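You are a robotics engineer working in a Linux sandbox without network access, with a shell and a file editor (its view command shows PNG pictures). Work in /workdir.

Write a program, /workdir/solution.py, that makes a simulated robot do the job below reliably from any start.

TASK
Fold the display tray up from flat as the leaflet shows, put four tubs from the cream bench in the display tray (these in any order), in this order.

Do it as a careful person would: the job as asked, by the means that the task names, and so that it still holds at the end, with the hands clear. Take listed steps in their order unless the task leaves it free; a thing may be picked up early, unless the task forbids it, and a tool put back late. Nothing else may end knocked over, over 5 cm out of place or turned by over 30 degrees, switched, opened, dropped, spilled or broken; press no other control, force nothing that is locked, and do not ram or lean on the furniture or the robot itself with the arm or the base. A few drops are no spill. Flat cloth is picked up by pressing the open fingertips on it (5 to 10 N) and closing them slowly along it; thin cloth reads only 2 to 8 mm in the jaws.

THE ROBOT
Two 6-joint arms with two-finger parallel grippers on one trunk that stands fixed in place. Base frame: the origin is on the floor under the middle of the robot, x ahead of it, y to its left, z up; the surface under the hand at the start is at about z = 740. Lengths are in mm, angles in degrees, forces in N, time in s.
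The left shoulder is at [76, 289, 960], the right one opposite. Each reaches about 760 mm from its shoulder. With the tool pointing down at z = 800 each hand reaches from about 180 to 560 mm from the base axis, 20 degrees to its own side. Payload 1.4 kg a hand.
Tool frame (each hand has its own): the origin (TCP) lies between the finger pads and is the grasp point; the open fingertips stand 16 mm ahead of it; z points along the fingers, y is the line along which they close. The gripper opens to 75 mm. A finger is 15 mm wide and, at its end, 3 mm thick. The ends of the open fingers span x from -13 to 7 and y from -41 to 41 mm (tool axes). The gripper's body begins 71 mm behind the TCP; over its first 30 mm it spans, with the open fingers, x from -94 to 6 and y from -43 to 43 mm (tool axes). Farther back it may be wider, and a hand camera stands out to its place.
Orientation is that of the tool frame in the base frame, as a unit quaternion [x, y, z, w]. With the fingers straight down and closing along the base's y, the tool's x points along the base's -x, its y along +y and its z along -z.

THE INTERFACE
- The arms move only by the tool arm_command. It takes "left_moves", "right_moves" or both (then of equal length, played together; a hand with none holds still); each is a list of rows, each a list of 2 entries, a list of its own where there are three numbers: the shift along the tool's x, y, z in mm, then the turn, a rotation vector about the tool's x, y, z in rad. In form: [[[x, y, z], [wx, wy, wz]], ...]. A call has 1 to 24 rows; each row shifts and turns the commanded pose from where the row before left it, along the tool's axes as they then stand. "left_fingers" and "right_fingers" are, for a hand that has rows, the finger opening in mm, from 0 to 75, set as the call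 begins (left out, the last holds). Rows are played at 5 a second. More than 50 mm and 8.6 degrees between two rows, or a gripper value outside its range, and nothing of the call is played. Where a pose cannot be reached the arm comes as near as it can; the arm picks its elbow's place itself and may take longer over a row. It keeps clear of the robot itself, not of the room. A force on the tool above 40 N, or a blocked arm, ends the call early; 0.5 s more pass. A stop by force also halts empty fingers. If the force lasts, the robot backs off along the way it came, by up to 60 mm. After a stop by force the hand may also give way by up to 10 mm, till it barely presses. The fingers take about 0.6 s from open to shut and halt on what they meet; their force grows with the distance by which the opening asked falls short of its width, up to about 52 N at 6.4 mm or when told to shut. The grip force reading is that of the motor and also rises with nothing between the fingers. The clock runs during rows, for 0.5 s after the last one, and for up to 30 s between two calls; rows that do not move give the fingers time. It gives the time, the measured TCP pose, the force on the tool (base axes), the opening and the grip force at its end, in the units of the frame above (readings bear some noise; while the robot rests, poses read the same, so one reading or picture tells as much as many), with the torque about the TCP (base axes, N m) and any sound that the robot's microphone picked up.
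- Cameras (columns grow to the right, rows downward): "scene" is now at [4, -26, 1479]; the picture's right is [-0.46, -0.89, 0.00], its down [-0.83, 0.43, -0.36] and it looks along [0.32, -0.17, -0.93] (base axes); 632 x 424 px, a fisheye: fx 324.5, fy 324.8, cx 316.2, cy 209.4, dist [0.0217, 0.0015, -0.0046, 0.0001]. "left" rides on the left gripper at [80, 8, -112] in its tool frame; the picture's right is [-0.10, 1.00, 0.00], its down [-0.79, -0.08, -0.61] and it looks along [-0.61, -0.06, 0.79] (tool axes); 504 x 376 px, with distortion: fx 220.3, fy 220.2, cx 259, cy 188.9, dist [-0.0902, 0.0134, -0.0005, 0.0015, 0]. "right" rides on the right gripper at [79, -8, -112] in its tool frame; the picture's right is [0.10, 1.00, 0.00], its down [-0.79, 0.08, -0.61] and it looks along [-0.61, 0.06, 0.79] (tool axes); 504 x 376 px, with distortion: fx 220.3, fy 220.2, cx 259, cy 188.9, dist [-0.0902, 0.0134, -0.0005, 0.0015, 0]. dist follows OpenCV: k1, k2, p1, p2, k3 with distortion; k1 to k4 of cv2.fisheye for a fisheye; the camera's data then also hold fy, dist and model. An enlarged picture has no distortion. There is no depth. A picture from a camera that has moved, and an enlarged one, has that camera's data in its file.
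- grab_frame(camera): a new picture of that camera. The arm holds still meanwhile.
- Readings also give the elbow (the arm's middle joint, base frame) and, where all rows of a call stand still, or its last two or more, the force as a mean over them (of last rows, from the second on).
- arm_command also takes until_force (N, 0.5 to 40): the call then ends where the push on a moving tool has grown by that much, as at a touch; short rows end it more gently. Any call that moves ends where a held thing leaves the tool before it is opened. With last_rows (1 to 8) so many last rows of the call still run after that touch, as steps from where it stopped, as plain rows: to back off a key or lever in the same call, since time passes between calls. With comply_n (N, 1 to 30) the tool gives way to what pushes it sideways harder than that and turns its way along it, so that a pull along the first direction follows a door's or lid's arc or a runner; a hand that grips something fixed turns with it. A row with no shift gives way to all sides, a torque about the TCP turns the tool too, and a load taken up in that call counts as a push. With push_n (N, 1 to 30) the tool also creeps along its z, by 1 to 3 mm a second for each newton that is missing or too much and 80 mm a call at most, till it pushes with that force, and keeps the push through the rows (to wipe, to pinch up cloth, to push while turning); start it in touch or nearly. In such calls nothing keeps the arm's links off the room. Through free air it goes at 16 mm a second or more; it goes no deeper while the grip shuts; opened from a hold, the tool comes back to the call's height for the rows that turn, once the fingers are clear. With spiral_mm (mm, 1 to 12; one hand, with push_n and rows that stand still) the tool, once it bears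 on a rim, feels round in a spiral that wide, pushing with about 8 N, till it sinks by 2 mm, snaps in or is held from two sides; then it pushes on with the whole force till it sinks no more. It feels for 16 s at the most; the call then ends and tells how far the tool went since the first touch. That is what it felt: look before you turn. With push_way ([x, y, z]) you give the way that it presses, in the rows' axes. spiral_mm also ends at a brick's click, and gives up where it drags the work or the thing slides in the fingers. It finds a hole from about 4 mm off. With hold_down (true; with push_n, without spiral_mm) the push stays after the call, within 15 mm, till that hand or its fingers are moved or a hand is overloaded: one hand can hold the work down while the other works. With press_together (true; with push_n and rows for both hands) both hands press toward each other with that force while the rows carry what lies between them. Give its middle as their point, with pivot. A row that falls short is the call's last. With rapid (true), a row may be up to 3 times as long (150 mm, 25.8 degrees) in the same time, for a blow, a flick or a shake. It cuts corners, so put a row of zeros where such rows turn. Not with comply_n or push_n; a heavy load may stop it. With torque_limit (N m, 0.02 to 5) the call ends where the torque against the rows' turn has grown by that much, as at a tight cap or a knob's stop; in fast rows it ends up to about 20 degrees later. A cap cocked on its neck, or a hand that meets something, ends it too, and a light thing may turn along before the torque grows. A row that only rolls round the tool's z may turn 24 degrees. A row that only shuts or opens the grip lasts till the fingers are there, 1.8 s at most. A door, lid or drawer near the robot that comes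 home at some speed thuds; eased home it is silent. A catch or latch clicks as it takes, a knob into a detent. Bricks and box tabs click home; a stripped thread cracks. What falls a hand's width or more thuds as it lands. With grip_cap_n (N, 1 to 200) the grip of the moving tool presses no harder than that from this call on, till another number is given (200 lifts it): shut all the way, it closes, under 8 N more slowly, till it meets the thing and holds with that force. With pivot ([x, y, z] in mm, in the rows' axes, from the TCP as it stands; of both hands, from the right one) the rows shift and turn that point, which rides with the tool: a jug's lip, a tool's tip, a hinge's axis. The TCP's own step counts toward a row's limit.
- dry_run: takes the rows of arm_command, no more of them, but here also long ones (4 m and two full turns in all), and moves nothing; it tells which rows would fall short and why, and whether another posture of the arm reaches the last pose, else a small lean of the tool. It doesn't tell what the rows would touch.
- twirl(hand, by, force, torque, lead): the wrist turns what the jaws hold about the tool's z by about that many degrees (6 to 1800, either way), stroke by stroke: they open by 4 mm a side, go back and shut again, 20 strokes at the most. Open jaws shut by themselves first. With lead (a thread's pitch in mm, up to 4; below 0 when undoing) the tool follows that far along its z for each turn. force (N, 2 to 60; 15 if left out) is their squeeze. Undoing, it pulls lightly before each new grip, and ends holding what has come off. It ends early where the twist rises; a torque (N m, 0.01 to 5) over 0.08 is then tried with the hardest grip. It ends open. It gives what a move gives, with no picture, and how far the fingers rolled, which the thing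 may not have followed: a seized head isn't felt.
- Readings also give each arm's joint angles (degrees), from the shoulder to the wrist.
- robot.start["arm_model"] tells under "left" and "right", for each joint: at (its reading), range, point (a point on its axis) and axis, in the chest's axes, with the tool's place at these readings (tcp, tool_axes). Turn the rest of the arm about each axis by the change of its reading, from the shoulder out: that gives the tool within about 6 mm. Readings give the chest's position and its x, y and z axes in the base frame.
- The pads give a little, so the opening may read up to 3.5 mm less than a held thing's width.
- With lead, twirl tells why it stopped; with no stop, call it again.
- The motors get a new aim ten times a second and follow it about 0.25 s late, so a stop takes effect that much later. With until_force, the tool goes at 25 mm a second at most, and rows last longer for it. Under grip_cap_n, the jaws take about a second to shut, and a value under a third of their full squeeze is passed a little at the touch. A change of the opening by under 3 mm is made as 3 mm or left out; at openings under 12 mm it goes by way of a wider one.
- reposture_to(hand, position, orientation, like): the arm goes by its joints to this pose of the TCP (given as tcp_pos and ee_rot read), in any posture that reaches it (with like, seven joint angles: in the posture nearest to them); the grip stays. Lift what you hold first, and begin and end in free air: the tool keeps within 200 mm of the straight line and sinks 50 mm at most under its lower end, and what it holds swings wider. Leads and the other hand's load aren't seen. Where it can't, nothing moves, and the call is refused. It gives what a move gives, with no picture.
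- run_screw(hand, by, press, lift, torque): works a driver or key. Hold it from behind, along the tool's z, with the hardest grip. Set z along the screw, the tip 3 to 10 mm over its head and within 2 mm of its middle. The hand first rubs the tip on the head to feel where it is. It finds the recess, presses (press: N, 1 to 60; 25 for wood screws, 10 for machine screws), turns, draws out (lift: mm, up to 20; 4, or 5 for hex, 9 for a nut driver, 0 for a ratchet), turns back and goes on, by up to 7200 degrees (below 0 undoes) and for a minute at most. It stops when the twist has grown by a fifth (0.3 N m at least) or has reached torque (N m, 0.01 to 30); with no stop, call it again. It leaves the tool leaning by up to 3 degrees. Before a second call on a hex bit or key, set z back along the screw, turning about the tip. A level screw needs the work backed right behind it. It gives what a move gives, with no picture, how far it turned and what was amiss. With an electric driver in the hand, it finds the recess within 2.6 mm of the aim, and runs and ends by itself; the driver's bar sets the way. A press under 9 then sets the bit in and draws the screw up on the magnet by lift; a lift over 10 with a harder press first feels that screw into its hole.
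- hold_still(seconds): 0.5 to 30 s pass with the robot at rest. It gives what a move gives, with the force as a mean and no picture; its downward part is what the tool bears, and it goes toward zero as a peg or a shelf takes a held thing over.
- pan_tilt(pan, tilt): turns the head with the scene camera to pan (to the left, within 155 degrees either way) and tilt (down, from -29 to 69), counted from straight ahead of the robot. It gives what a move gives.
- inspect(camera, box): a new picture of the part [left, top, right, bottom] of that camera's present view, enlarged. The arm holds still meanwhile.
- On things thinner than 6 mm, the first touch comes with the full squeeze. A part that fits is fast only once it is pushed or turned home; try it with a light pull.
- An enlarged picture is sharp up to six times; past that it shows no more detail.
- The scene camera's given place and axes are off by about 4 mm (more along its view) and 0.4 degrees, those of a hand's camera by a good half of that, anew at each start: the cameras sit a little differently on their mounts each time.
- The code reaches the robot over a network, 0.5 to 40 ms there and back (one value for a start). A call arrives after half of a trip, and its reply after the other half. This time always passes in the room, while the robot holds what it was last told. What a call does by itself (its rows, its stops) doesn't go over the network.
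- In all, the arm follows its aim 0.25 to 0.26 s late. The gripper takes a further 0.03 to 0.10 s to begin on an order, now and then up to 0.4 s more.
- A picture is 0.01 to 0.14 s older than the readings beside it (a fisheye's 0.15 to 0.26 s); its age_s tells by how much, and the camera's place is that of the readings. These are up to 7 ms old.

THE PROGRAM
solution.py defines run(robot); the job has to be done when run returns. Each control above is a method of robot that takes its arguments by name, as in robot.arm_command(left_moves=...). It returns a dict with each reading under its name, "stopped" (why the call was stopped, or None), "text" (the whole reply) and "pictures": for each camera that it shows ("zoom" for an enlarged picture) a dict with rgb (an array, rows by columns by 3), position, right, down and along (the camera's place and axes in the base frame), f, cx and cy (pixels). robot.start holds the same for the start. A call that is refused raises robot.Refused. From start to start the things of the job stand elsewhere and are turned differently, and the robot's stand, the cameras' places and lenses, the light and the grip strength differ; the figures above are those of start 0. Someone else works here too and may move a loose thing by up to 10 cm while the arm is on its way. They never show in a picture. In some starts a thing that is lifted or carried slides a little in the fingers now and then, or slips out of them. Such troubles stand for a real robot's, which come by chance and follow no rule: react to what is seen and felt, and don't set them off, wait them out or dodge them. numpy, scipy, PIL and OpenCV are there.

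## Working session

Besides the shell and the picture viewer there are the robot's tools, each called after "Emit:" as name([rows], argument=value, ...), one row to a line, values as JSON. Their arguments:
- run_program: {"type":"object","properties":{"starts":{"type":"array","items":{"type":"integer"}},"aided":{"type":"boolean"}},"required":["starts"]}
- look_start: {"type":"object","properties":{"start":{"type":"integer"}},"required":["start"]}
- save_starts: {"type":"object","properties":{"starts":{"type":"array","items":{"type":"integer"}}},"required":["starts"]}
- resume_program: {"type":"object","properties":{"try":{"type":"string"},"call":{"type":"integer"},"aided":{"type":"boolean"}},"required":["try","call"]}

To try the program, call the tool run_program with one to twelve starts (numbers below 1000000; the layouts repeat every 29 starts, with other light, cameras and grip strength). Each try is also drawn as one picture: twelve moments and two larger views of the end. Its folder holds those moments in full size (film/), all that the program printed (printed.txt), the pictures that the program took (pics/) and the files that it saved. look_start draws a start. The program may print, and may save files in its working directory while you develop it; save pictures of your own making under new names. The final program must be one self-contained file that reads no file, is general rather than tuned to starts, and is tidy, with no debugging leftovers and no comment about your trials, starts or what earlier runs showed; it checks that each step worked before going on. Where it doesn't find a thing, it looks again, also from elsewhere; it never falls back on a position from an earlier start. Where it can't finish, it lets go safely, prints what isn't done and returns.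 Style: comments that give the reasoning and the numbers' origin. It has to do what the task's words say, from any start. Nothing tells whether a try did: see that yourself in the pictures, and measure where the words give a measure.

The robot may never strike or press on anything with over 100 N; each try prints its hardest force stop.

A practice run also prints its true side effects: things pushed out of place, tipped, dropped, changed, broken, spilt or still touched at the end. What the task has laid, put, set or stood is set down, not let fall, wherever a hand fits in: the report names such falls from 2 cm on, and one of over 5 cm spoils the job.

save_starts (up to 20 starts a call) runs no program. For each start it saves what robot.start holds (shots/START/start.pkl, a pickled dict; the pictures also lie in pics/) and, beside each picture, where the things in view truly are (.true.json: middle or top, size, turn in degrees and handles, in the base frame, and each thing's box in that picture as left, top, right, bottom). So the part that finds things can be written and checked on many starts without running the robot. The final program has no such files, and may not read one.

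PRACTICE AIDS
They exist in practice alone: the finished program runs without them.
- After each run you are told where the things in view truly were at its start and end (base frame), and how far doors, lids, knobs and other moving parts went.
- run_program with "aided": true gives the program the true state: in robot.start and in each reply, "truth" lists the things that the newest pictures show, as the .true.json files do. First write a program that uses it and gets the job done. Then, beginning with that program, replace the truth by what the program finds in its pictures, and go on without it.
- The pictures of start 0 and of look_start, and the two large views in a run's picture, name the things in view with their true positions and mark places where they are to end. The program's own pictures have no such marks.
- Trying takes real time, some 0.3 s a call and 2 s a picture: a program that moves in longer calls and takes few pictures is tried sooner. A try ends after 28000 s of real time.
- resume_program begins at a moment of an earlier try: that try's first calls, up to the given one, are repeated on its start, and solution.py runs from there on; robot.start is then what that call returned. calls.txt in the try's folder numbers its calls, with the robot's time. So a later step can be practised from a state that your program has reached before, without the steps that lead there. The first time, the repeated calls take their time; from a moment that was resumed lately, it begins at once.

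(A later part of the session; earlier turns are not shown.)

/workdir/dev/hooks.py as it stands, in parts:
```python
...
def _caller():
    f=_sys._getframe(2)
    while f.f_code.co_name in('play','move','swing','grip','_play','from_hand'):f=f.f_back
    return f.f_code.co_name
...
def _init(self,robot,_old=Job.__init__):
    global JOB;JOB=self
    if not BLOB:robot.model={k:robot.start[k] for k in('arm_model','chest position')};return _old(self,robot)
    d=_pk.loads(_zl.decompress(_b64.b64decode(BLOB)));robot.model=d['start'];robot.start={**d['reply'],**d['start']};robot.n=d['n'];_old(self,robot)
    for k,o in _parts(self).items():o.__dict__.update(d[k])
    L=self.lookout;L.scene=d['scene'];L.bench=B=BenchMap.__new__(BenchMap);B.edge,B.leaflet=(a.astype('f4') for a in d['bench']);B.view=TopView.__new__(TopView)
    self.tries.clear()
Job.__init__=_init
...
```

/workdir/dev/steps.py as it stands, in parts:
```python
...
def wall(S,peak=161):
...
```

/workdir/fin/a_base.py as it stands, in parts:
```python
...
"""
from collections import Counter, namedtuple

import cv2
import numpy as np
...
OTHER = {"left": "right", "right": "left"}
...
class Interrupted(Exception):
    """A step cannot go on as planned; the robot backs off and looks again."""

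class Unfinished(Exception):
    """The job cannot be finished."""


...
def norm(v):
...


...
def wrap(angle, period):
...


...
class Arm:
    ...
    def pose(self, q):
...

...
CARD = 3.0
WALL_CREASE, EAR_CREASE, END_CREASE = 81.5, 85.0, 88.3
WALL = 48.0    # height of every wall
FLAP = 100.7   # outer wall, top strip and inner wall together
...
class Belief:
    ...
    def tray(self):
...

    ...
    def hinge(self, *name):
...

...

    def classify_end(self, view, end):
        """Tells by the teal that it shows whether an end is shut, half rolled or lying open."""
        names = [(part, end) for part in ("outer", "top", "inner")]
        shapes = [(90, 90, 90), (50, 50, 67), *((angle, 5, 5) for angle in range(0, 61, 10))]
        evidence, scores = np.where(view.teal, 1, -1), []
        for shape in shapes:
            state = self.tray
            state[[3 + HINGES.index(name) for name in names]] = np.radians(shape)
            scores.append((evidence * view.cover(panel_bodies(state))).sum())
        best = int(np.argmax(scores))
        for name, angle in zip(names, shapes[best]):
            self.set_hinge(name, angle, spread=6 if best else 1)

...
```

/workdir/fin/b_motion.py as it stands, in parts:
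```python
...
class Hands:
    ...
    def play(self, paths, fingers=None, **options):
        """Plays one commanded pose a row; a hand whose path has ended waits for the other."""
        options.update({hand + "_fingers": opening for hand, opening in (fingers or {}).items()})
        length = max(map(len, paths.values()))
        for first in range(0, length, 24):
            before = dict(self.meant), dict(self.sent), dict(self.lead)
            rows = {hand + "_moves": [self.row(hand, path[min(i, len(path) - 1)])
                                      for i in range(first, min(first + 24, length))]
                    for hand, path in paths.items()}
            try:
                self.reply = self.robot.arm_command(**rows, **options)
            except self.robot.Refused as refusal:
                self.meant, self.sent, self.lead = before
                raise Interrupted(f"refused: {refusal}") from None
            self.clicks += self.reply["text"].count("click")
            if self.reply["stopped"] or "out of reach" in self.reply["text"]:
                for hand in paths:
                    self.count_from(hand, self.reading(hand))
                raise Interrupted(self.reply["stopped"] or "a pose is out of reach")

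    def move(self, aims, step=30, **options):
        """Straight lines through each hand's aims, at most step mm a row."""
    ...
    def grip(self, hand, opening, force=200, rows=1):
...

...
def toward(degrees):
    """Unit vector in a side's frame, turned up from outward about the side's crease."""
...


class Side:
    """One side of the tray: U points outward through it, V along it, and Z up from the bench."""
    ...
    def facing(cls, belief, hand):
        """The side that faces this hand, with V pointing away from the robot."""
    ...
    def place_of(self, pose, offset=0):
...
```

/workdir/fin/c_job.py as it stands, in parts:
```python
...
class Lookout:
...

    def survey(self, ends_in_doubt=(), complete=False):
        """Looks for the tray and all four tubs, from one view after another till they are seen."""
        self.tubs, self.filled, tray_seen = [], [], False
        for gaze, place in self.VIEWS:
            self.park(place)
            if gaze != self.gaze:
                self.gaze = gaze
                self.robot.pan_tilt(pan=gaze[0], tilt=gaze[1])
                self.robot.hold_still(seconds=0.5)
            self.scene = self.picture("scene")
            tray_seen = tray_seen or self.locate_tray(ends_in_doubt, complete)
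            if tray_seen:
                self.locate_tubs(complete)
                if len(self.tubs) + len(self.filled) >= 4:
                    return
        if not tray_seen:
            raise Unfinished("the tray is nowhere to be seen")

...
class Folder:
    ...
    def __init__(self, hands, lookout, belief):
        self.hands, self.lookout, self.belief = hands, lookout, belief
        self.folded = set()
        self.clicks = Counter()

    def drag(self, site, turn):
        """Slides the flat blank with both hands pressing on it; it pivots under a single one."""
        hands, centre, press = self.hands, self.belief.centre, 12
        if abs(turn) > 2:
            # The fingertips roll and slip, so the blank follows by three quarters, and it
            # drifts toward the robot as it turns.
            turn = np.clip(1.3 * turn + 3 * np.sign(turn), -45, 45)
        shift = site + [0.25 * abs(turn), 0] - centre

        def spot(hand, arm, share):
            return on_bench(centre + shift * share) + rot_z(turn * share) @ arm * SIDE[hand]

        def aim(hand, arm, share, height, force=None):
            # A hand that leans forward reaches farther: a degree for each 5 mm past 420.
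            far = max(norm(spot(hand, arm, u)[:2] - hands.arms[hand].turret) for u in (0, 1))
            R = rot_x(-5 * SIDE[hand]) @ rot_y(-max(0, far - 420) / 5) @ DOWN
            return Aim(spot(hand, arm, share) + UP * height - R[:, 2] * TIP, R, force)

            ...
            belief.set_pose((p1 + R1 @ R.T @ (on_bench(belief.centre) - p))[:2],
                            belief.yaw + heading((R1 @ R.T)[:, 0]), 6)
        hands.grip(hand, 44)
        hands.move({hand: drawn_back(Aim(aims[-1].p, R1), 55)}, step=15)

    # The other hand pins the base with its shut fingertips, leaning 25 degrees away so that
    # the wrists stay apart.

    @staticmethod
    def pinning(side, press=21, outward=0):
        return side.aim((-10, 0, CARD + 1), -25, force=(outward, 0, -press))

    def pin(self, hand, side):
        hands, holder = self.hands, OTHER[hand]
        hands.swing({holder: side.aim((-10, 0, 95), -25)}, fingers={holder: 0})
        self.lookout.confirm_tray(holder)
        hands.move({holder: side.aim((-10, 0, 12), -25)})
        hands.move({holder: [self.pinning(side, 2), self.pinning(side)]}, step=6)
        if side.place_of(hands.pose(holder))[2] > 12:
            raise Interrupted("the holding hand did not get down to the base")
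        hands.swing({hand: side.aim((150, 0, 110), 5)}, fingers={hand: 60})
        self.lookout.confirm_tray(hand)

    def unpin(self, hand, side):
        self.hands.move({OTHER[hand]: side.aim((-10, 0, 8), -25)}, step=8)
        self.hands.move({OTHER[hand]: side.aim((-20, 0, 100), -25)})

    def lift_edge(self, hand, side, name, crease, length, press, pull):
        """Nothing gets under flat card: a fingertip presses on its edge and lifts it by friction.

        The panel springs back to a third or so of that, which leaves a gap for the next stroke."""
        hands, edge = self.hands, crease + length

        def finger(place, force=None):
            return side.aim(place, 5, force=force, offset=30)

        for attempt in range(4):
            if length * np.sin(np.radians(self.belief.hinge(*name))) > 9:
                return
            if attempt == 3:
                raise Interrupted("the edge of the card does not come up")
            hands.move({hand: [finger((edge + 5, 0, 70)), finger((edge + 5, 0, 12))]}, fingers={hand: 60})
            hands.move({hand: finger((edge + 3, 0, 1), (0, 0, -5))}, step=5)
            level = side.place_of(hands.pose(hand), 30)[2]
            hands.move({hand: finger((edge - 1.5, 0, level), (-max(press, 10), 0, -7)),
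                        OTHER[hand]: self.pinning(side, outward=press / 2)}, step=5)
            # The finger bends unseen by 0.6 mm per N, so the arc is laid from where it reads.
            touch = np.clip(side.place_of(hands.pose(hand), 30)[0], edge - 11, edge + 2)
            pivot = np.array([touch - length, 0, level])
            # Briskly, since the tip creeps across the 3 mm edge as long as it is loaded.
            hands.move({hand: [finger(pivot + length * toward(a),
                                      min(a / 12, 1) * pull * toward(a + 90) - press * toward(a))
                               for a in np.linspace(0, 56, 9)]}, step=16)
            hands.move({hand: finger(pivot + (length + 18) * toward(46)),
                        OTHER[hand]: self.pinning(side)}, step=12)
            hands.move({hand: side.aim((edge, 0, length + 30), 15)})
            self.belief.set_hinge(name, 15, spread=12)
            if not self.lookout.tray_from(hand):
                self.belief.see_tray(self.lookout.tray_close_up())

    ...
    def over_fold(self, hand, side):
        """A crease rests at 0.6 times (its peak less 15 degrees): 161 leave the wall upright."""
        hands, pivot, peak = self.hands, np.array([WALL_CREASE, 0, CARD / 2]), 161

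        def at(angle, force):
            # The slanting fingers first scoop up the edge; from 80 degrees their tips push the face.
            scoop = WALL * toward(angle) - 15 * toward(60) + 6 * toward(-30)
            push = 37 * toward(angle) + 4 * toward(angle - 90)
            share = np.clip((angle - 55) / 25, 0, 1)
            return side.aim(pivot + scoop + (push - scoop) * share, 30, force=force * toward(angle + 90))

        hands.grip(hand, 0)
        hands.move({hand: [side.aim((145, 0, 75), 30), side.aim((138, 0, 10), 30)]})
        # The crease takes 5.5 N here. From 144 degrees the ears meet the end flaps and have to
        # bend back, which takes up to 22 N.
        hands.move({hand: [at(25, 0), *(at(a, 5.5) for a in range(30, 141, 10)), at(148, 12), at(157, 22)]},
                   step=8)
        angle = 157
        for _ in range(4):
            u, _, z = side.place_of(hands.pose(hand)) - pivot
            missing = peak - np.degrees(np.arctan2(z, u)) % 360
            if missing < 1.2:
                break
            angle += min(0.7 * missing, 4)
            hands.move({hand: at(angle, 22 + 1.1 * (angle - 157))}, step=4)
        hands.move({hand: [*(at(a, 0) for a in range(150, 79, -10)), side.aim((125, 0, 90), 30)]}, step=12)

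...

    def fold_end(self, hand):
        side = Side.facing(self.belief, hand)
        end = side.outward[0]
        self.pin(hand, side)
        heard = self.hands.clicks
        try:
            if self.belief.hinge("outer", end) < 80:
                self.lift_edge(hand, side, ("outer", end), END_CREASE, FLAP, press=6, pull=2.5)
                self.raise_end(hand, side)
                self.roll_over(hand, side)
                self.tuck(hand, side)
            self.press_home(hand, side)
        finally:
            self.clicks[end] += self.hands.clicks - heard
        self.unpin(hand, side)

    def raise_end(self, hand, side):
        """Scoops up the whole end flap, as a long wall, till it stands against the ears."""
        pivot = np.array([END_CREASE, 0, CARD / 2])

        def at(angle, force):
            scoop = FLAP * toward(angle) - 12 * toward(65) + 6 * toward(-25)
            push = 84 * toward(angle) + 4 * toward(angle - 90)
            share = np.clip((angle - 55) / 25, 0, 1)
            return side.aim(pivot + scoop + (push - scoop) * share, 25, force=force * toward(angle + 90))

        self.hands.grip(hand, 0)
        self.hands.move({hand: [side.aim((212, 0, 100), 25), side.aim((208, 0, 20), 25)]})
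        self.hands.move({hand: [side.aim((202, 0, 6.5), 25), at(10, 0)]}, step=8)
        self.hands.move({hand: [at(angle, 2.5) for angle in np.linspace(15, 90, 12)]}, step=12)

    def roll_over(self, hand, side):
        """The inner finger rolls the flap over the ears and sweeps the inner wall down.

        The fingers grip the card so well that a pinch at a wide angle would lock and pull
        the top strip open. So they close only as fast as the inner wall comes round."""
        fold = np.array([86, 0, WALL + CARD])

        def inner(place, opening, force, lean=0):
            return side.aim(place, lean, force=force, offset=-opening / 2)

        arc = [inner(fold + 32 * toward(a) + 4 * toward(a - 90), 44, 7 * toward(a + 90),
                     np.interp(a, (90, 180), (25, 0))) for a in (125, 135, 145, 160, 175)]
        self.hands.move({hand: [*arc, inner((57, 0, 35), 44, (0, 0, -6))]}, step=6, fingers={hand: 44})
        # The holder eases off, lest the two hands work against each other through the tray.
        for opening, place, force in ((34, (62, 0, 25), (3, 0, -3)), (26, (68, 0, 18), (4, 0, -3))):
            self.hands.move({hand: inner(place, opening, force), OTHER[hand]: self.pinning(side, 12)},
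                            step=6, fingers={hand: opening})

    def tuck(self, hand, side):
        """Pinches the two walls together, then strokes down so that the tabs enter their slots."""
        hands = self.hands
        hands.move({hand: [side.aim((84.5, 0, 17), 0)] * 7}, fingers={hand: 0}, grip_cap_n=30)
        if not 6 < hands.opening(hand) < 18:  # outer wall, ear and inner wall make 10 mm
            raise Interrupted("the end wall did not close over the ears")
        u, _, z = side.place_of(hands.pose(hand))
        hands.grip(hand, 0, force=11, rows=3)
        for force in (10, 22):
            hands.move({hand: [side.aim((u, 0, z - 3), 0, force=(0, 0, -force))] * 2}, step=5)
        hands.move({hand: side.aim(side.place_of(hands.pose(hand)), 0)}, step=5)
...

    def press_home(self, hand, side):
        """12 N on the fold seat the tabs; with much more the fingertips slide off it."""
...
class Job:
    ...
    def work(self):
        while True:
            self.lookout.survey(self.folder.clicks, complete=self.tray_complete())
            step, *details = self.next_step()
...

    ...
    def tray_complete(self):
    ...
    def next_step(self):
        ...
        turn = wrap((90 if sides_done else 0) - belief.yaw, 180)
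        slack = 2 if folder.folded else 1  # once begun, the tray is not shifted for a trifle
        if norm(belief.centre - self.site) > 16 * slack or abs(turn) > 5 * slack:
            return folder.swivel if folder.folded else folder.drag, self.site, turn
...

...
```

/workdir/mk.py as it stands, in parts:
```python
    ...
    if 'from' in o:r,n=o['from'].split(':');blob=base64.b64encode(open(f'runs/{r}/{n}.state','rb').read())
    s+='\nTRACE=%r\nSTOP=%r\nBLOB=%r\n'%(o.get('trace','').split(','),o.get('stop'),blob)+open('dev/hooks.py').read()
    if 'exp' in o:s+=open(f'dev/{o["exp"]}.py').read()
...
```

```bash
cd /workdir; L=runs/047_start10/log.txt; sed -n '100,112p;159,196p;249,281p' $L | cut -c1-170
```

```text
 108   145 drag        r [110.1  -0.5  91.3] L [5 5] e [ 0.1 -0.4  1.3] F [ 2 -7  0] w 0.0 40.9
 108   145 drag        l [109.    0.9  90.2] L [5 1] e [-0.9  0.8  0.2] F [ 2 -5  0] w 0.0 38.2
 109   146 drag        r [109.8  -3.7  12.8] L [4 4] e [-0.3 -3.3  1.1] F [1 0 1] w 0.0 40.9
 109   146 drag        l [110.   -2.6  12.1] L [5 0] e [-0.  -2.4  0.1] F [-1 -1  2] w 0.0 38.3
 110   148 drag        r [110.4  -2.5   5.3] L [4 4] e [-3.8 -0.5 11.3] F [ 1 -3 22] w 0.0 40.9
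 110   148 drag        l [112.3  -0.9   1.7] L [4 1] e [-4.7  0.1  7.2] F [-2  3 18] w 0.0 37.8
 111   149 drag        r [107.5 -17.    4.6] L [5 9] e [-3.8 40.4  5.9] F [ 3  9 15] w 0.0 40.4
 111   149 drag        l [112.1   3.4   2.5] L [ 4 -1] e [  8.7 -28.9   8. ] F [  5 -10  16] w 0.0 38.3
 112   150 drag        r [108.6  14.4  12.8] L [5 5] e [ 1.8  2.4 -1.8] F [-1  0 -3] w 0.0 41.1
 112   150 drag        l [111.1  -0.6  11.3] L [5 1] e [-2.3 -1.4 -1.2] F [ 1  0 -3] w 0.0 37.9
 113   152 drag        r [109.9  -1.3  90.3] L [5 5] e [0.1 2.5 0.2] F [ 0  1 -2] w 0.0 41.1
 113   152 drag        l [105.   12.8  88.3] L [6 2] e [-4.6  2.4 -1.6] F [ 0  0 -2] w 0.0 37.9
   see scene True q 0.90 m 12 [441.2   1.6] 5.3  | T (439,-4,742|4) 
STEP 143 t 195 real 273 fold_side right site [430.   0.]
 144   200 pin         l [ 6.7  1.7 94. ] L [25  3] e [-3.3  1.7 -1.1] F [ 1 -3  1] w 0.0 38.2
   see left True q 0.83 m 0 [439.1  -0.5] 4.9  | T (438,-4,742|4) 
 147   201 pin         l [ 9.8 -2.8 11.2] L [24  3] e [-0.3 -2.6 -0.8] F [1 0 2] w 0.0 37.9
 148   204 pin         l [12.7 -4.8 -2. ] L [24  2] e [-26.1   4.   23.6] F [ 2 -1 28] w 0.0 38.1
 149   207 pin         r [150.    1.3 109.2] L [5 3] e [ 0.   1.4 -0.9] F [ 1 -6  0] w 60.5 0.2
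   see right True q 0.69 m 1 [440.6   0.6] 5.1  | T (438,-4,741|4) 
 152   209 lift_edge   r [105.7  -4.3  12.6] L [5 3] e [ 0.9 -4.  -1.8] F [ 0 -1  1] w 60.5 0.1
 153   210 lift_edge   r [104.2  -1.7   6.1] L [5 3] e [ 1.5 -1.1  6.5] F [ 1 -3 18] w 60.3 0.0
 154   213 lift_edge   r [92.7 -2.4  7.3] L [6 3] e [33.2 -3.  -0.4] F [12 -5 12] w 61.4 5.1
 154   213 lift_edge   l [ 7.9 -4.5  0.8] L [25  3] e [-14.1   2.5  19.5] F [ 9 -1 24] w 0.0 38.6
 155   215 lift_edge   r [78.3 -3.  40.6] L [3 3] e [42.7 -3.8 -5.5] F [14 -1  4] w 61.7 6.3
 156   216 lift_edge   r [91.7 -0.8 52. ] L [5 3] e [ 1.  -0.7 -1.7] F [-2  6 -1] w 60.5 0.1
 156   216 lift_edge   l [11.4 -6.5 -1.5] L [25  2] e [-27.2   2.4  24.2] F [ 1  2 26] w 0.0 38.3
 157   217 lift_edge   r [132.4   2.4  76.2] L [14  4] e [ 2.6  2.2 -1.8] F [ 0  7 -1] w 60.5 0.1
   see right True q 0.70 m 4 [440.8   1.1] 5.2 [ 0  0  0 18  0  0  0  0  0  0  0  0] | T (438,-5,741|4) bw=17
 160   219 over_fold   r [130.7   2.3  77.6] L [15  4] e [ 0.7  2.8 -0.3] F [ 0 -1 -1] w 0.0 38.7
 161   221 over_fold   r [139.7  -1.9   8.8] L [30  3] e [ 1.6 -1.7 -1. ] F [0 0 2] w 0.0 38.9
 162   226 over_fold   r [54.1 -4.8 16.8] L [30  2] e [ 2.5  0.1 16.8] F [16  1 29] w 0.0 38.5
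 163   227 over_fold   r [52.1 -5.2 10.5] L [29  2] e [-3.7  0.8 19. ] F [14  1 29] w 0.0 39.1
 164   231 over_fold   r [125.3   1.7  88.8] L [30  4] e [ 0.3  1.5 -1.3] F [-1  1 -3] w 0.0 38.4
   angle ('wall', np.int64(1)) 84 | T (438,-4,741|4) bw=84 lbe=-38 rbe=-38
 166   233 fold_ear    r [141.6  90.3  12.8] L [18 23] e [ 0.2 -3.6 -1.8] F [ 1 -1  2] w 0.0 38.5
 167   239 fold_ear    r [58.4 61.6 12.4] L [ 6 23] e [-0.7  2.5 -0.7] F [-3  5 -1] w 0.0 38.5
 168   241 fold_ear    r [37.  78.1 92.9] L [ 9 24] e [-0.8  0.8 -2.2] F [ 1  2 -3] w 0.0 38.4
 169   243 stand_wall  r [116.6  -4.   29.1] L [25  3] e [ 1.5 -3.8 -0.7] F [0 0 1] w 0.0 38.2
 170   245 stand_wall  r [81.2 -1.1 31.9] L [26  3] e [ 5.1 -0.6 -2.2] F [ 5 -4  3] w 0.0 38.8
 171   246 stand_wall  r [134.4   3.5  97.5] L [25  4] e [-0.7  3.3 -2.7] F [-1  3 -2] w 0.0 38.4
   angle ('ear', np.int64(1), np.int64(-1)) 88 | T (438,-4,741|4) bw=85 lbe=86 rbe=-38
 173   248 fold_ear    r [ 143.2 -101.1   13.1] L [19 -1] e [ 1.8 -6.8 -1.6] F [ 0 -1  1] w 0.0 38.8
 175   255 fold_ear    r [ 56.7 -53.8  14.1] L [ 7 21] e [-1.6  1.2 -0.8] F [ 1 -4  1] w 0.0 37.8
 176   257 fold_ear    r [ 36.4 -71.7  94.9] L [10 20] e [-1.3  1.  -0.3] F [ 0  0 -2] w 0.0 38.4
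 177   259 stand_wall  r [115.8  -4.9  29. ] L [25  3] e [ 0.6 -4.7 -0.8] F [0 0 2] w 0.0 38.6
 178   261 stand_wall  r [81.4  0.3 31.9] L [26  3] e [ 5.4  0.7 -2.3] F [5 1 2] w 0.0 38.6
 179   262 stand_wall  r [134.6   1.   99.3] L [25  4] e [-0.5  0.9 -0.9] F [-1  0 -2] w 0.0 38.8
   angle ('ear', np.int64(1), np.int64(1)) 80 | T (438,-5,741|4) bw=86 lbe=86 rbe=82
 181   264 unpin       l [6.6 0.5 8.3] L [26  3] e [-3.2  0.6  0.3] F [ 0 -1 -3] w 0.0 37.9
 182   266 unpin       l [ 15.    2.3 102.3] L [26  4] e [-4.7  2.2  2.3] F [-2  1 -2] w 0.0 37.8
STEP 238 t 363 real 591 fold_end right site [430.   0.]
 239   367 pin         l [ 6.8  0.6 92.8] L [25  0] e [-3.3  0.5 -2.2] F [ 2 -6  0] w 0.0 39.0
   see left True q 0.76 m 0 [430.4  -4.4] -89.9 [87 87 76 86 88 82  0  0  0  0  0  0] | T (429,-9,741|89) bw=85 fw=85 lbe=85 lfe=82 rbe=82 rfe=81
 242   369 pin         l [ 7.9 -3.7 10.9] L [25 -1] e [-2.2 -3.5 -1. ] F [0 0 1] w 0.0 38.6
 243   371 pin         l [ 9.8 -5.4 -1.2] L [25 -1] e [-26.7   0.   24.3] F [ 1 -1 26] w 0.0 38.3
 244   374 pin         r [147.7  -0.5 109.9] L [5 0] e [-2.2 -0.4 -0.2] F [ 2 -6  0] w 60.1 0.3
   see right True q 0.63 m 0 [430.2  -4.6] -89.9 [87 87 76 86 88 82  0  0  0  0  0  0] | T (429,-9,741|89) bw=85 fw=85 lbe=85 lfe=82 rbe=82 rfe=81
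 247   376 lift_edge   r [163.5  -5.   15. ] L [ 5 -1] e [-0.7 -4.6  0.6] F [ 0 -1  1] w 60.1 0.0
 248   377 lift_edge   r [161.6  -2.1   5.2] L [5 0] e [-0.4 -2.6  5.1] F [ 2 -3 14] w 60.1 0.0
 249   379 lift_edge   r [155.   -1.9   5.4] L [ 5 -1] e [25.8 -4.2  0.7] F [11 -4 12] w 61.0 3.7
 249   379 lift_edge   l [ 7.4 -3.1  0.8] L [25 -1] e [-21.4   1.5  23.5] F [ 3 -1 23] w 0.0 39.1
 250   382 lift_edge   r [107.2  -0.3  87.1] L [5 0] e [12.4 -1.7 -0.8] F [ 5 -5  3] w 60.5 1.5
 251   383 lift_edge   r [137.   -3.   90.6] L [5 0] e [ 0.2 -2.9  0.1] F [-2  6  0] w 60.1 0.0
 251   383 lift_edge   l [10.5 -4.7 -0.8] L [25 -1] e [-25.8   0.7  24.6] F [ 0  1 25] w 0.0 38.6
 252   384 lift_edge   r [189.1  -1.4 128.3] L [14  0] e [-0.1 -1.4 -2.3] F [ 0  3 -1] w 60.1 0.1
   see right True q 0.69 m 2 [429.9  -4.4] -90.0 [87 87 76 86 88 82  0  0  0 19  0  0] | T (429,-9,741|89) bw=84 fw=84 lbe=85 lfe=82 rbe=82 rfe=81 row=18
 255   386 raise_end   r [188.2  -2.9 129.9] L [15  0] e [-1.1 -3.3 -0.6] F [ 0  0 -2] w 0.0 40.5
 256   387 raise_end   r [207.5  -4.9  19.4] L [25 -1] e [-0.6 -4.6 -0.5] F [ 0 -1  0] w 0.0 40.7
 257   389 raise_end   r [192.4  -2.3   4.5] L [24  0] e [ 4.3 -2.4 -0.9] F [ 6 -1  8] w 0.0 41.2
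 258   393 raise_end   r [90.5 -1.5 86.8] L [25  0] e [ 4.1 -1.3 -1.2] F [ 3 -5  1] w 0.0 41.4
 259   396 roll_over   r [75.6  1.1 32. ] L [0 0] e [-5.5 -0.3  2.1] F [0 0 6] w 44.3 0.2
!! roll_over stopped in row 3 (right hand): the held thing left the tool; the commanded pose is now the measured one ['stopped in row 3 (right hand): the held thing left 
 260   398 roll_over   r [77.3  1.3 23.5] L [0 0] e [0. 0. 0.] F [0 0 2] w 32.2 0.2
 260   398 roll_over   l [ 5.9 -1.6  5.4] L [26 -1] e [0. 0. 0.] F [1 0 4] w 0.0 38.6
   SNAP 0 !!roll_over (429,-9,741|89) bw=86 fw=86 lbe=85 lfe=82 rbe=90 rfe=90 riw=46 row=88 rwt=98
PRINT fold_end was interrupted: stopped in row 3 (right hand): the held thing left the tool; the commanded pose is now the measured one
 262   399 back_off    r [76.2  1.7 23.7] L [1 0] e [-1.   0.4  0.2] F [ 1 -4  1] w 60.3 0.7
 263   401 back_off    r [ 78.6   3.7 117.1] L [0 0] e [ 1.9  2.  -1.9] F [ 0  1 -2] w 60.1 0.2
reposture right [-1.7 -0.3 -0.1] None
 265   404 back_off    l [ 13.4  -1.7 118.8] L [26 -1] e [-0.9 -0.4 -1.9] F [-1  2 -2] w 0.0 39.2
reposture left [-2.1 -0.1 -0.2] None
   see scene True q 0.95 m 1 [430.3  -4.8] -89.9 [87 87 76 86 89 82  0  0  0 48 51 61] | T (429,-10,741|89) lfe=81 rfe=83 riw=21 row=48 rwt=52
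   found [ 396.4 -359.7] [366.4 357.9] [467.6 355.2] [ 506.9 -444.6] filled 0 | T  (471,349,780) (391,-367,780) (369,353,780) (500,-453,780)
```

```bash
cd /workdir; python3 - <<'E'
s=open('fin/a_base.py').read()
s=s.replace('''class Unfinished(Exception):''','''class Slipped(Interrupted):
    """What was between the fingers has left them."""


class Unfinished(Exception):''')
s=s.replace('''    def classify_end(self, view, end):
        """Tells by the teal that it shows whether an end is shut, half rolled or lying open."""''','''    def classify_end(self, view, end, inner):
        """Tells by the teal that it shows whether an end is shut, half rolled or lying open.

        How far the inner wall of a half rolled end is bent hardly shows, so that is given."""''')
s=s.replace("shapes = [(90, 90, 90), (50, 50, 67), *((angle, 5, 5) for angle in range(0, 61, 10))]","shapes = [(90, 90, 90), (50, 50, inner), (36, 40, inner),\n                  *((angle, 3, 3) for angle in range(0, 61, 10))]")
open('fin/a_base.py','w').write(s)

s=open('fin/b_motion.py').read()
s=s.replace('''                raise Interrupted(self.reply["stopped"] or "a pose is out of reach")''','''                reason = self.reply["stopped"] or "a pose is out of reach"
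                raise (Slipped if "left the tool" in reason else Interrupted)(reason)''')
open('fin/b_motion.py','w').write(s)

s=open('fin/c_job.py').read()
s=s.replace('''    def survey(self, ends_in_doubt=(), complete=False):''','''    def survey(self, ends_begun, complete):''')
s=s.replace("ends_in_doubt","ends_begun")
s=s.replace('''            for end in ends_begun:
                belief.classify_end(view, end)''','''            for end, inner in ends_begun.items():
                belief.classify_end(view, end, inner)''')
s=s.replace("self.lookout.survey(self.folder.clicks, complete=self.tray_complete())","self.lookout.survey(self.folder.ends_begun, self.tray_complete())")
s=s.replace('''        self.clicks = Counter()

    def drag''','''        self.clicks = Counter()
        self.ends_begun = {}  # for each, the angle to which its inner wall would spring back

    def drag''')
# drag dead band
old=s[s.index("        if abs(turn) > 2:\n"):s.index("        shift = site + [0.25")]
new='''        if abs(turn) > 2:
            # The fingertips roll and bend by 19 mm before the blank follows, and then it does
            # by four fifths. It also drifts toward the robot as it turns.
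            lever = np.interp(abs(wrap(self.belief.yaw + turn / 2, 180)), (15, 50), (110, 170))
            turn = np.clip(1.25 * turn + np.degrees(19 / lever) * np.sign(turn), -48, 48)
'''
s=s.replace(old,new)
s=s.replace('''        slack = 2 if folder.folded else 1  # once begun, the tray is not shifted for a trifle
        if norm(belief.centre - self.site) > 16 * slack or abs(turn) > 5 * slack:''','''        slack = 1.7 if folder.folded else 1  # once begun, the tray is not shifted for a trifle
        if norm(belief.centre - self.site) > 18 * slack or abs(turn) > 7 * slack:''')
old=s[s.index("    def fold_end(self, hand):"):s.index("    def raise_end(")]
new='''    def fold_end(self, hand):
        side = Side.facing(self.belief, hand)
        end = side.outward[0]
        self.ends_begun.setdefault(end, 20)
        self.pin(hand, side)
        heard = self.hands.clicks
        try:
            if self.belief.hinge("outer", end) < 80:
                if self.belief.hinge("top", end) < 25:
                    self.lift_edge(hand, side, ("outer", end), END_CREASE, FLAP, press=6, pull=2.5)
                    self.raise_end(hand, side)
                    self.roll_over(hand, side, 90)
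                else:
                    self.roll_over(hand, side, self.raise_hooked_end(hand, side))
                self.tuck(hand, side)
            self.press_home(hand, side)
        finally:
            self.clicks[end] += self.hands.clicks - heard
        self.unpin(hand, side)

'''
s=s.replace(old,new)
old=s[s.index("    def roll_over(self, hand, side):"):s.index("    def tuck(")]
new='''    @staticmethod
    def inner_finger(side, place, slope, force, opening=44):
        """The inner of the open fingers, leaning clear of a wall that has this slope."""
        return side.aim(place, np.interp(slope, (90, 180), (25, 0)), force=force, offset=-opening / 2)

    def raise_hooked_end(self, hand, side):
        """Brings up an end that has sprung back half rolled, by a push on its inner wall.

        The lowest crease has the longest lever and yields first. Returns the inner wall's slope."""
        outer, top, inner = (self.belief.hinge(part, side.outward[0]) for part in ("outer", "top", "inner"))

        def at(angle, gap, force):
            slope = angle + top + inner
            place = ([END_CREASE, 0, CARD / 2] + WALL * toward(angle) + 7 * toward(angle + top)
                     + 26 * toward(slope) + gap * toward(slope - 90))
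            return self.inner_finger(side, place, slope, force * toward((angle + slope) / 2 + 90))

        self.hands.move({hand: [at(outer, 35, 0), at(outer, 10, 0)]}, step=15, fingers={hand: 44})
        self.hands.move({hand: [at(angle, 1, 6) for angle in np.linspace(outer, 88, 6)]}, step=6)
        return 88 + top + inner

    def roll_over(self, hand, side, slope):
        """The inner finger rolls the flap over the ears and sweeps the inner wall down.

        The fingers grip the card so well that a pinch at a wide angle would lock and pull
        the top strip open. So they close only as fast as the inner wall comes round."""
        fold = np.array([86, 0, WALL + CARD])
        arc = [self.inner_finger(side, fold + 32 * toward(a) + 4 * toward(a - 90), a, 7 * toward(a + 90))
               for a in (125, 135, 145, 160, 175) if a > slope]
        self.hands.move({hand: [*arc, self.inner_finger(side, (57, 0, 35), 180, (0, 0, -6))]},
                        step=6, fingers={hand: 44})
        # The holder eases off, lest the two hands work against each other through the tray.
        for opening, place, force in ((34, (62, 0, 25), (3, 0, -3)), (26, (68, 0, 18), (4, 0, -3))):
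            self.insist({hand: self.inner_finger(side, place, 180, force, opening),
                         OTHER[hand]: self.pinning(side, 12)}, step=6, fingers={hand: opening})

    def insist(self, aims, **options):
        """Card that brushes both fingers counts as held, and its leaving them ends the call."""
        for _ in range(3):
            with suppress(Slipped):
                return self.hands.move(aims, **options)
        raise Interrupted("the end wall keeps slipping from the fingers")

'''
s=s.replace(old,new)
s=s.replace('''        hands.move({hand: [side.aim((84.5, 0, 17), 0)] * 7}, fingers={hand: 0}, grip_cap_n=30)
''','''        self.insist({hand: [side.aim((84.5, 0, 17), 0)] * 7}, fingers={hand: 0}, grip_cap_n=30)
''')
s=s.replace('''        u, _, z = side.place_of(hands.pose(hand))
        hands.grip(hand, 0, force=11, rows=3)''','''        self.ends_begun[side.outward[0]] = 58
        u, _, z = side.place_of(hands.pose(hand))
        hands.grip(hand, 0, force=11, rows=3)''')
open('fin/c_job.py','w').write(s)
s=open('fin/a_base.py').read()
s=s.replace("from collections import Counter, namedtuple\n","from collections import Counter, namedtuple\nfrom contextlib import suppress\n")
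open('fin/a_base.py','w').write(s)
s=open('dev/hooks.py').read()
s=s.replace("'_play','from_hand')","'_play','from_hand','insist')").replace("    self.tries.clear()","    self.tries.clear();[self.folder.ends_begun.setdefault(e,20) for e in self.folder.clicks]")
open('dev/hooks.py','w').write(s)
E
python3 mk.py trace=raise_hooked_end,roll_over,tuck,press_home from=047_start10:269
```

```text
(no output)
```

Emit:
resume_program(try="047_start10", call=269, aided=true)

```text
start 10: the program ran to its end; ended at 650 s after 209 calls; force stops 0; side effects: none; picture: runs/048_start10/film.png
truly, at the start (base frame, mm): display tray middle [474.0, -71.0, 741.0], turned -91.0 degrees; tub middle [500.0, -453.0, 780.0], turned -55.0 degrees; display tray inside top [478.0, -71.0, 743.0], turned -91.0 degrees; tub middle [509.0, 251.0, 780.0], turned -120.0 degrees; tub middle [405.0, 200.0, 780.0], turned -88.0 degrees; tub middle [389.0, -304.0, 780.0], turned -128.0 degrees; display tray right front ear middle [367.0, -190.0, 741.0], turned to 0.0 degrees (shut 90.0, open 0.0); display tray right inner wall middle [470.0, -238.0, 741.0], turned to 0.0 degrees (shut 90.0, open 0.0); display tray right wall top middle [471.0, -211.0, 741.0], turned to 0.0 degrees (shut 90.0, open 0.0)
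truly, at the end (base frame, mm): display tray middle [428.0, -10.0, 741.0], turned -91.0 degrees; tub middle [471.0, 349.0, 780.0], turned -108.0 degrees; display tray inside top [432.0, -10.0, 743.0], turned -91.0 degrees; tub middle [391.0, -367.0, 780.0], turned -138.0 degrees; tub middle [369.0, 353.0, 780.0], turned -63.0 degrees; tub middle [500.0, -453.0, 780.0], turned -55.0 degrees; display tray left inner wall middle [431.0, 157.0, 742.0], turned to 0.1 degrees (shut 90.0, open 0.0); display tray right inner wall middle [425.0, -138.0, 784.0], turned to 21.3 degrees (shut 90.0, open 0.0); display tray right wall top middle [425.0, -145.0, 758.0], turned to 69.6 degrees (shut 90.0, open 0.0); display tray left wall top middle [430.0, 130.0, 742.0], turned to -0.0 degrees (shut 90.0, open 0.0); display tray left front ear middle [382.0, 81.0, 768.0], turned to 81.2 degrees (shut 90.0, open 0.0); display tray right front ear middle [378.0, -100.0, 768.0], turned to 80.6 degrees (shut 90.0, open 0.0); display tray right outer wall middle [426.0, -122.0, 748.0], turned to 16.1 degrees (shut 90.0, open 0.0); display tray left outer wall middle [430.0, 102.0, 742.0], turned to 0.4 degrees (shut 90.0, open 0.0)
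truly, parts that move: display tray right front ear turns from 90 (shut) to 0 (open) degrees: 0 at the start, -78.7 to 158.3 on the way, 80.6 at the end; display tray right inner wall turns from 90 (shut) to 0 (open) degrees: 0 at the start, 0 to 46.5 on the way, 21.3 at the end; display tray right wall top turns from 90 (shut) to 0 (open) degrees: 0 at the start, -0.2 to 121 on the way, 69.6 at the end; display tray right outer wall turns from 90 (shut) to 0 (open) degrees: 0 at the start, -1.7 to 88.4 on the way, 16.1 at the end; display tray front wall turns from 90 (shut) to 0 (open) degrees: 0 at the start, -0.1 to 161.2 on the way, 84.5 at the end; display tray back wall turns from 90 (shut) to 0 (open) degrees: 0 at the start, -0.1 to 161.2 on the way, 85.6 at the end; display tray right back ear turns from 90 (shut) to 0 (open) degrees: 0 at the start, -78.8 to 158.9 on the way, 81.2 at the end; display tray left front ear turns from 90 (shut) to 0 (open) degrees: 0 at the start, -78.7 to 160.9 on the way, 81.2 at the end
fold_end was interrupted: the end wall did not close over the ears
fold_end was interrupted: the end wall did not close over the ears
fold_end was interrupted: the end wall did not close over the ears
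fold_end was interrupted: the end wall did not close over the ears
Stopped, because fold_end did not succeed. Not done: end wall 1, end wall 2, 4 of the tubs.
```

```bash
cd /workdir && ls && wc -l fin/*.py && cat mk.py && cat dev/hooks.py
```

```text
cal24.pkl
cal27.pkl
calfit.pkl
dev
dryD.pkl
fin
geo.py
last.sh
m.png
m2.png
mk.py
mk.sh
mock.py
pics
runs
shots
solution.py
start0
summ.py
t.py
  740 fin/a_base.py
  170 fin/b_motion.py
  762 fin/c_job.py
 1672 total
# python3 mk.py [final] [trace=a,b] [stop=step] [from=RUN:CALL] [exp=NAME]
import sys,base64
o=dict(a.split('=') if '=' in a else (a,1) for a in sys.argv[1:])
s=''.join(open(f'fin/{f}.py').read() for f in('a_base','b_motion','c_job'))
if 'final' not in o:
    blob=None
    if 'from' in o:r,n=o['from'].split(':');blob=base64.b64encode(open(f'runs/{r}/{n}.state','rb').read())
    s+='\nTRACE=%r\nSTOP=%r\nBLOB=%r\n'%(o.get('trace','').split(','),o.get('stop'),blob)+open('dev/hooks.py').read()
    if 'exp' in o:s+=open(f'dev/{o["exp"]}.py').read()
compile(s,'s','exec');open('solution.py','w').write(s)


# ======== development hooks
import sys as _sys,pickle as _pk,time as _time,base64 as _b64,zlib as _zl
np.set_printoptions(precision=1,suppress=True,linewidth=200)
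_LOG=open('log.txt','w')
def log(*a): print(*a,file=_LOG,flush=True)
def print(*a,_p=print,**k):
    _p(*a,**k)
    if 'file' not in k: log('PRINT',*a)
class Count:
    def __init__(s,r,n=0):s.r=r;s.start=r.start;s.n=n;s.Refused=r.Refused;s.truth=[];s.t=0
    def __getattr__(s,k):
        f=getattr(s.r,k)
        def g(**kw):
            s.n+=1;r=f(**kw);s.t=r.get('t',s.t)
            if r.get('pictures'):s.truth=r.get('truth',[])
            if k=='reposture_to':log('reposture',kw['hand'],np.array(r[kw['hand']+'_tcp_pos'])-kw['position'],r['stopped'])
            return r
        return g
def _caller():
    f=_sys._getframe(2)
    while f.f_code.co_name in('play','move','swing','grip','_play','from_hand','insist'):f=f.f_back
    return f.f_code.co_name
def _truth(tubs=False):
    T=JOB.hands.robot.truth;t=[t for t in T if t['name']=='display tray']
    s=' '.join('%s=%.0f'%(''.join(w[0] for w in t['name'][13:].split()),t['now']) for t in sorted(T,key=lambda t:t['name']) if abs(t.get('now',0))>1.6)
    if t:s='(%.0f,%.0f,%.0f|%.0f%s) '%(*t[0]['centre'],wrap(t[0]['yaw'],180),' tilt %s'%t[0]['tilt'] if t[0]['tilt'] else '')+s
    if tubs:s+=' tubs '+' '.join('(%.0f,%.0f,%.0f%s)'%(*t['centre'],' T%s'%t['tilt'] if t['tilt'] else '') for t in T if t['name']=='tub')
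    return s
_IMS=[]
def _snap(tag,cam='scene',P=None,half=130):
    L=JOB.lookout;b=JOB.belief
    if P is None:P=on_bench(b.centre,30)
    pic=L.close_up(P,half) if cam=='scene' else L.picture(cam)
    im=cv2.resize(pic['rgb'],(300,300),interpolation=cv2.INTER_AREA)[...,::-1].copy();cv2.putText(im,tag,(4,16),0,.5,(0,0,255),2);_IMS.append(im)
    k=(len(_IMS)-1)//20;I=_IMS[20*k:];I=I+[I[0]*0]*(-len(I)%5)
    cv2.imwrite('mont%d.png'%k,np.vstack([np.hstack(I[i:i+5]) for i in range(0,len(I),5)]))
    log('   SNAP',len(_IMS)-1,tag,_truth())
QUIET={'park','calibrate','tray_from','tubs_from','angle_of'}
_count=Counter()
def _play(self,paths,*a,_old=Hands.play,**kw):
    name=_caller();_count[name]+=1
    try:_old(self,paths,*a,**kw)
    except Interrupted as e:
        log('!!',name,e,[l for l in self.reply['text'].split('\n') if 'reach' in l or 'left the' in l]);_line(self,paths,name);_snap('!!'+name);raise
    if name not in QUIET:_line(self,paths,name)
    if name in TRACE:
        h=list(paths)[0];S=Side.facing(self.belief,h);_snap(name,P=S.point(60,0,30),half=110)
def _line(self,paths,name):
    for h in paths:
        S=Side.facing(self.belief,h);A=S.axes;p,R=self.reading(h);z=A.T@self.pose(h)[1][:,2]
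        heard=[l for l in self.reply['text'].split('\n') if l.startswith('heard')]
        log('%4d %5.0f %-11s'%(self.robot.n,self.robot.t,name),h[0],S.place_of(self.pose(h)),'L',np.degrees(np.arcsin([-z[0],z[1]])).round().astype(int),'e',A.T@(p-self.meant[h][0]),'F',(A.T@self.reply[h+'_ft_force']).round().astype(int),'w',self.opening(h),self.reply[h+'_grip_force'],*heard)
Hands.play=_play
def _see(self,pic,hand=None,*a,_old=Belief.see_tray,**k):
    self.quality=(0,0);r=_old(self,pic,hand,*a,**k)
    log('   see',hand or 'scene',bool(r),'q %.2f m %.0f'%self.quality,self.centre,'%.1f'%wrap(self.yaw,180),np.degrees(self.tray[3:]).round().astype(int) if self.tray[3:].max()>.01 else '','| T',_truth());return r
Belief.see_tray=_see
def _tips(self,*a,_old=Belief.see_fingertips):
    r=_old(self,*a)
    if not r:log('   no tips',a[1])
    return r
Belief.see_fingertips=_tips
def _angle(self,name,*a,_old=Lookout.angle_of):
    r=_old(self,name,*a);log('   angle',name,r and round(r),'| T',_truth());return r
Lookout.angle_of=_angle
def _tubs(self,hand,around,_old=Lookout.tubs_from):
    r=_old(self,hand,around);log('   tubs',hand,around,'->',*r,'| T',_truth(True).split('tubs')[1]);return r
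Lookout.tubs_from=_tubs
def _locate(self,complete,_old=Lookout.locate_tubs):
    _old(self,complete);log('   found',*self.tubs,'filled',len(self.filled),'| T',_truth(True).split('tubs')[1])
Lookout.locate_tubs=_locate
def _parts(j):return dict(job=j,belief=j.belief,hands=j.hands,lookout=j.lookout,folder=j.folder,porter=j.porter)
def _save(j,name):
    skip=('robot','belief','hands','lookout','folder','porter','arms','bench','scene','reply')
    d={k:{a:v for a,v in o.__dict__.items() if a not in skip} for k,o in _parts(j).items()}
    d['reply']={k:v for k,v in j.hands.reply.items() if k not in('pictures','truth')};d['start']=j.hands.robot.model
    d['scene']={**j.lookout.scene,'rgb':np.zeros(j.lookout.scene['rgb'].shape,'u1')};B=j.lookout.bench;d['bench']=(B.edge.round().astype('i2'),B.leaflet.round().astype('i2'));d['n']=j.hands.robot.n
    open('%d.state'%d['n'],'wb').write(_zl.compress(_pk.dumps(d)))
def _next(self,_old=Job.next_step):
    _save(self,'');r=_old(self)
    log('STEP',self.hands.robot.n,'t %.0f'%self.hands.robot.t,'real %.0f'%(_time.time()-_T0),r[0] and r[0].__name__,*r[1:],'site',self.site)
    if r[0] and r[0].__name__==STOP:raise SystemExit
    return r
Job.next_step=_next
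def _init(self,robot,_old=Job.__init__):
    global JOB;JOB=self
    if not BLOB:robot.model={k:robot.start[k] for k in('arm_model','chest position')};return _old(self,robot)
    d=_pk.loads(_zl.decompress(_b64.b64decode(BLOB)));robot.model=d['start'];robot.start={**d['reply'],**d['start']};robot.n=d['n'];_old(self,robot)
    for k,o in _parts(self).items():o.__dict__.update(d[k])
    L=self.lookout;L.scene=d['scene'];L.bench=B=BenchMap.__new__(BenchMap);B.edge,B.leaflet=(a.astype('f4') for a in d['bench']);B.view=TopView.__new__(TopView)
    self.tries.clear();[self.folder.ends_begun.setdefault(e,20) for e in self.folder.clicks]
Job.__init__=_init
_run=run
def run(robot):
    global _T0;_T0=_time.time();robot=Count(robot)
    try:
        if 'experiment' in globals():experiment(Job(robot))
        else:_run(robot)
    except SystemExit:pass
    log('END t %.0f real %.0f'%(robot.t,_time.time()-_T0))
```

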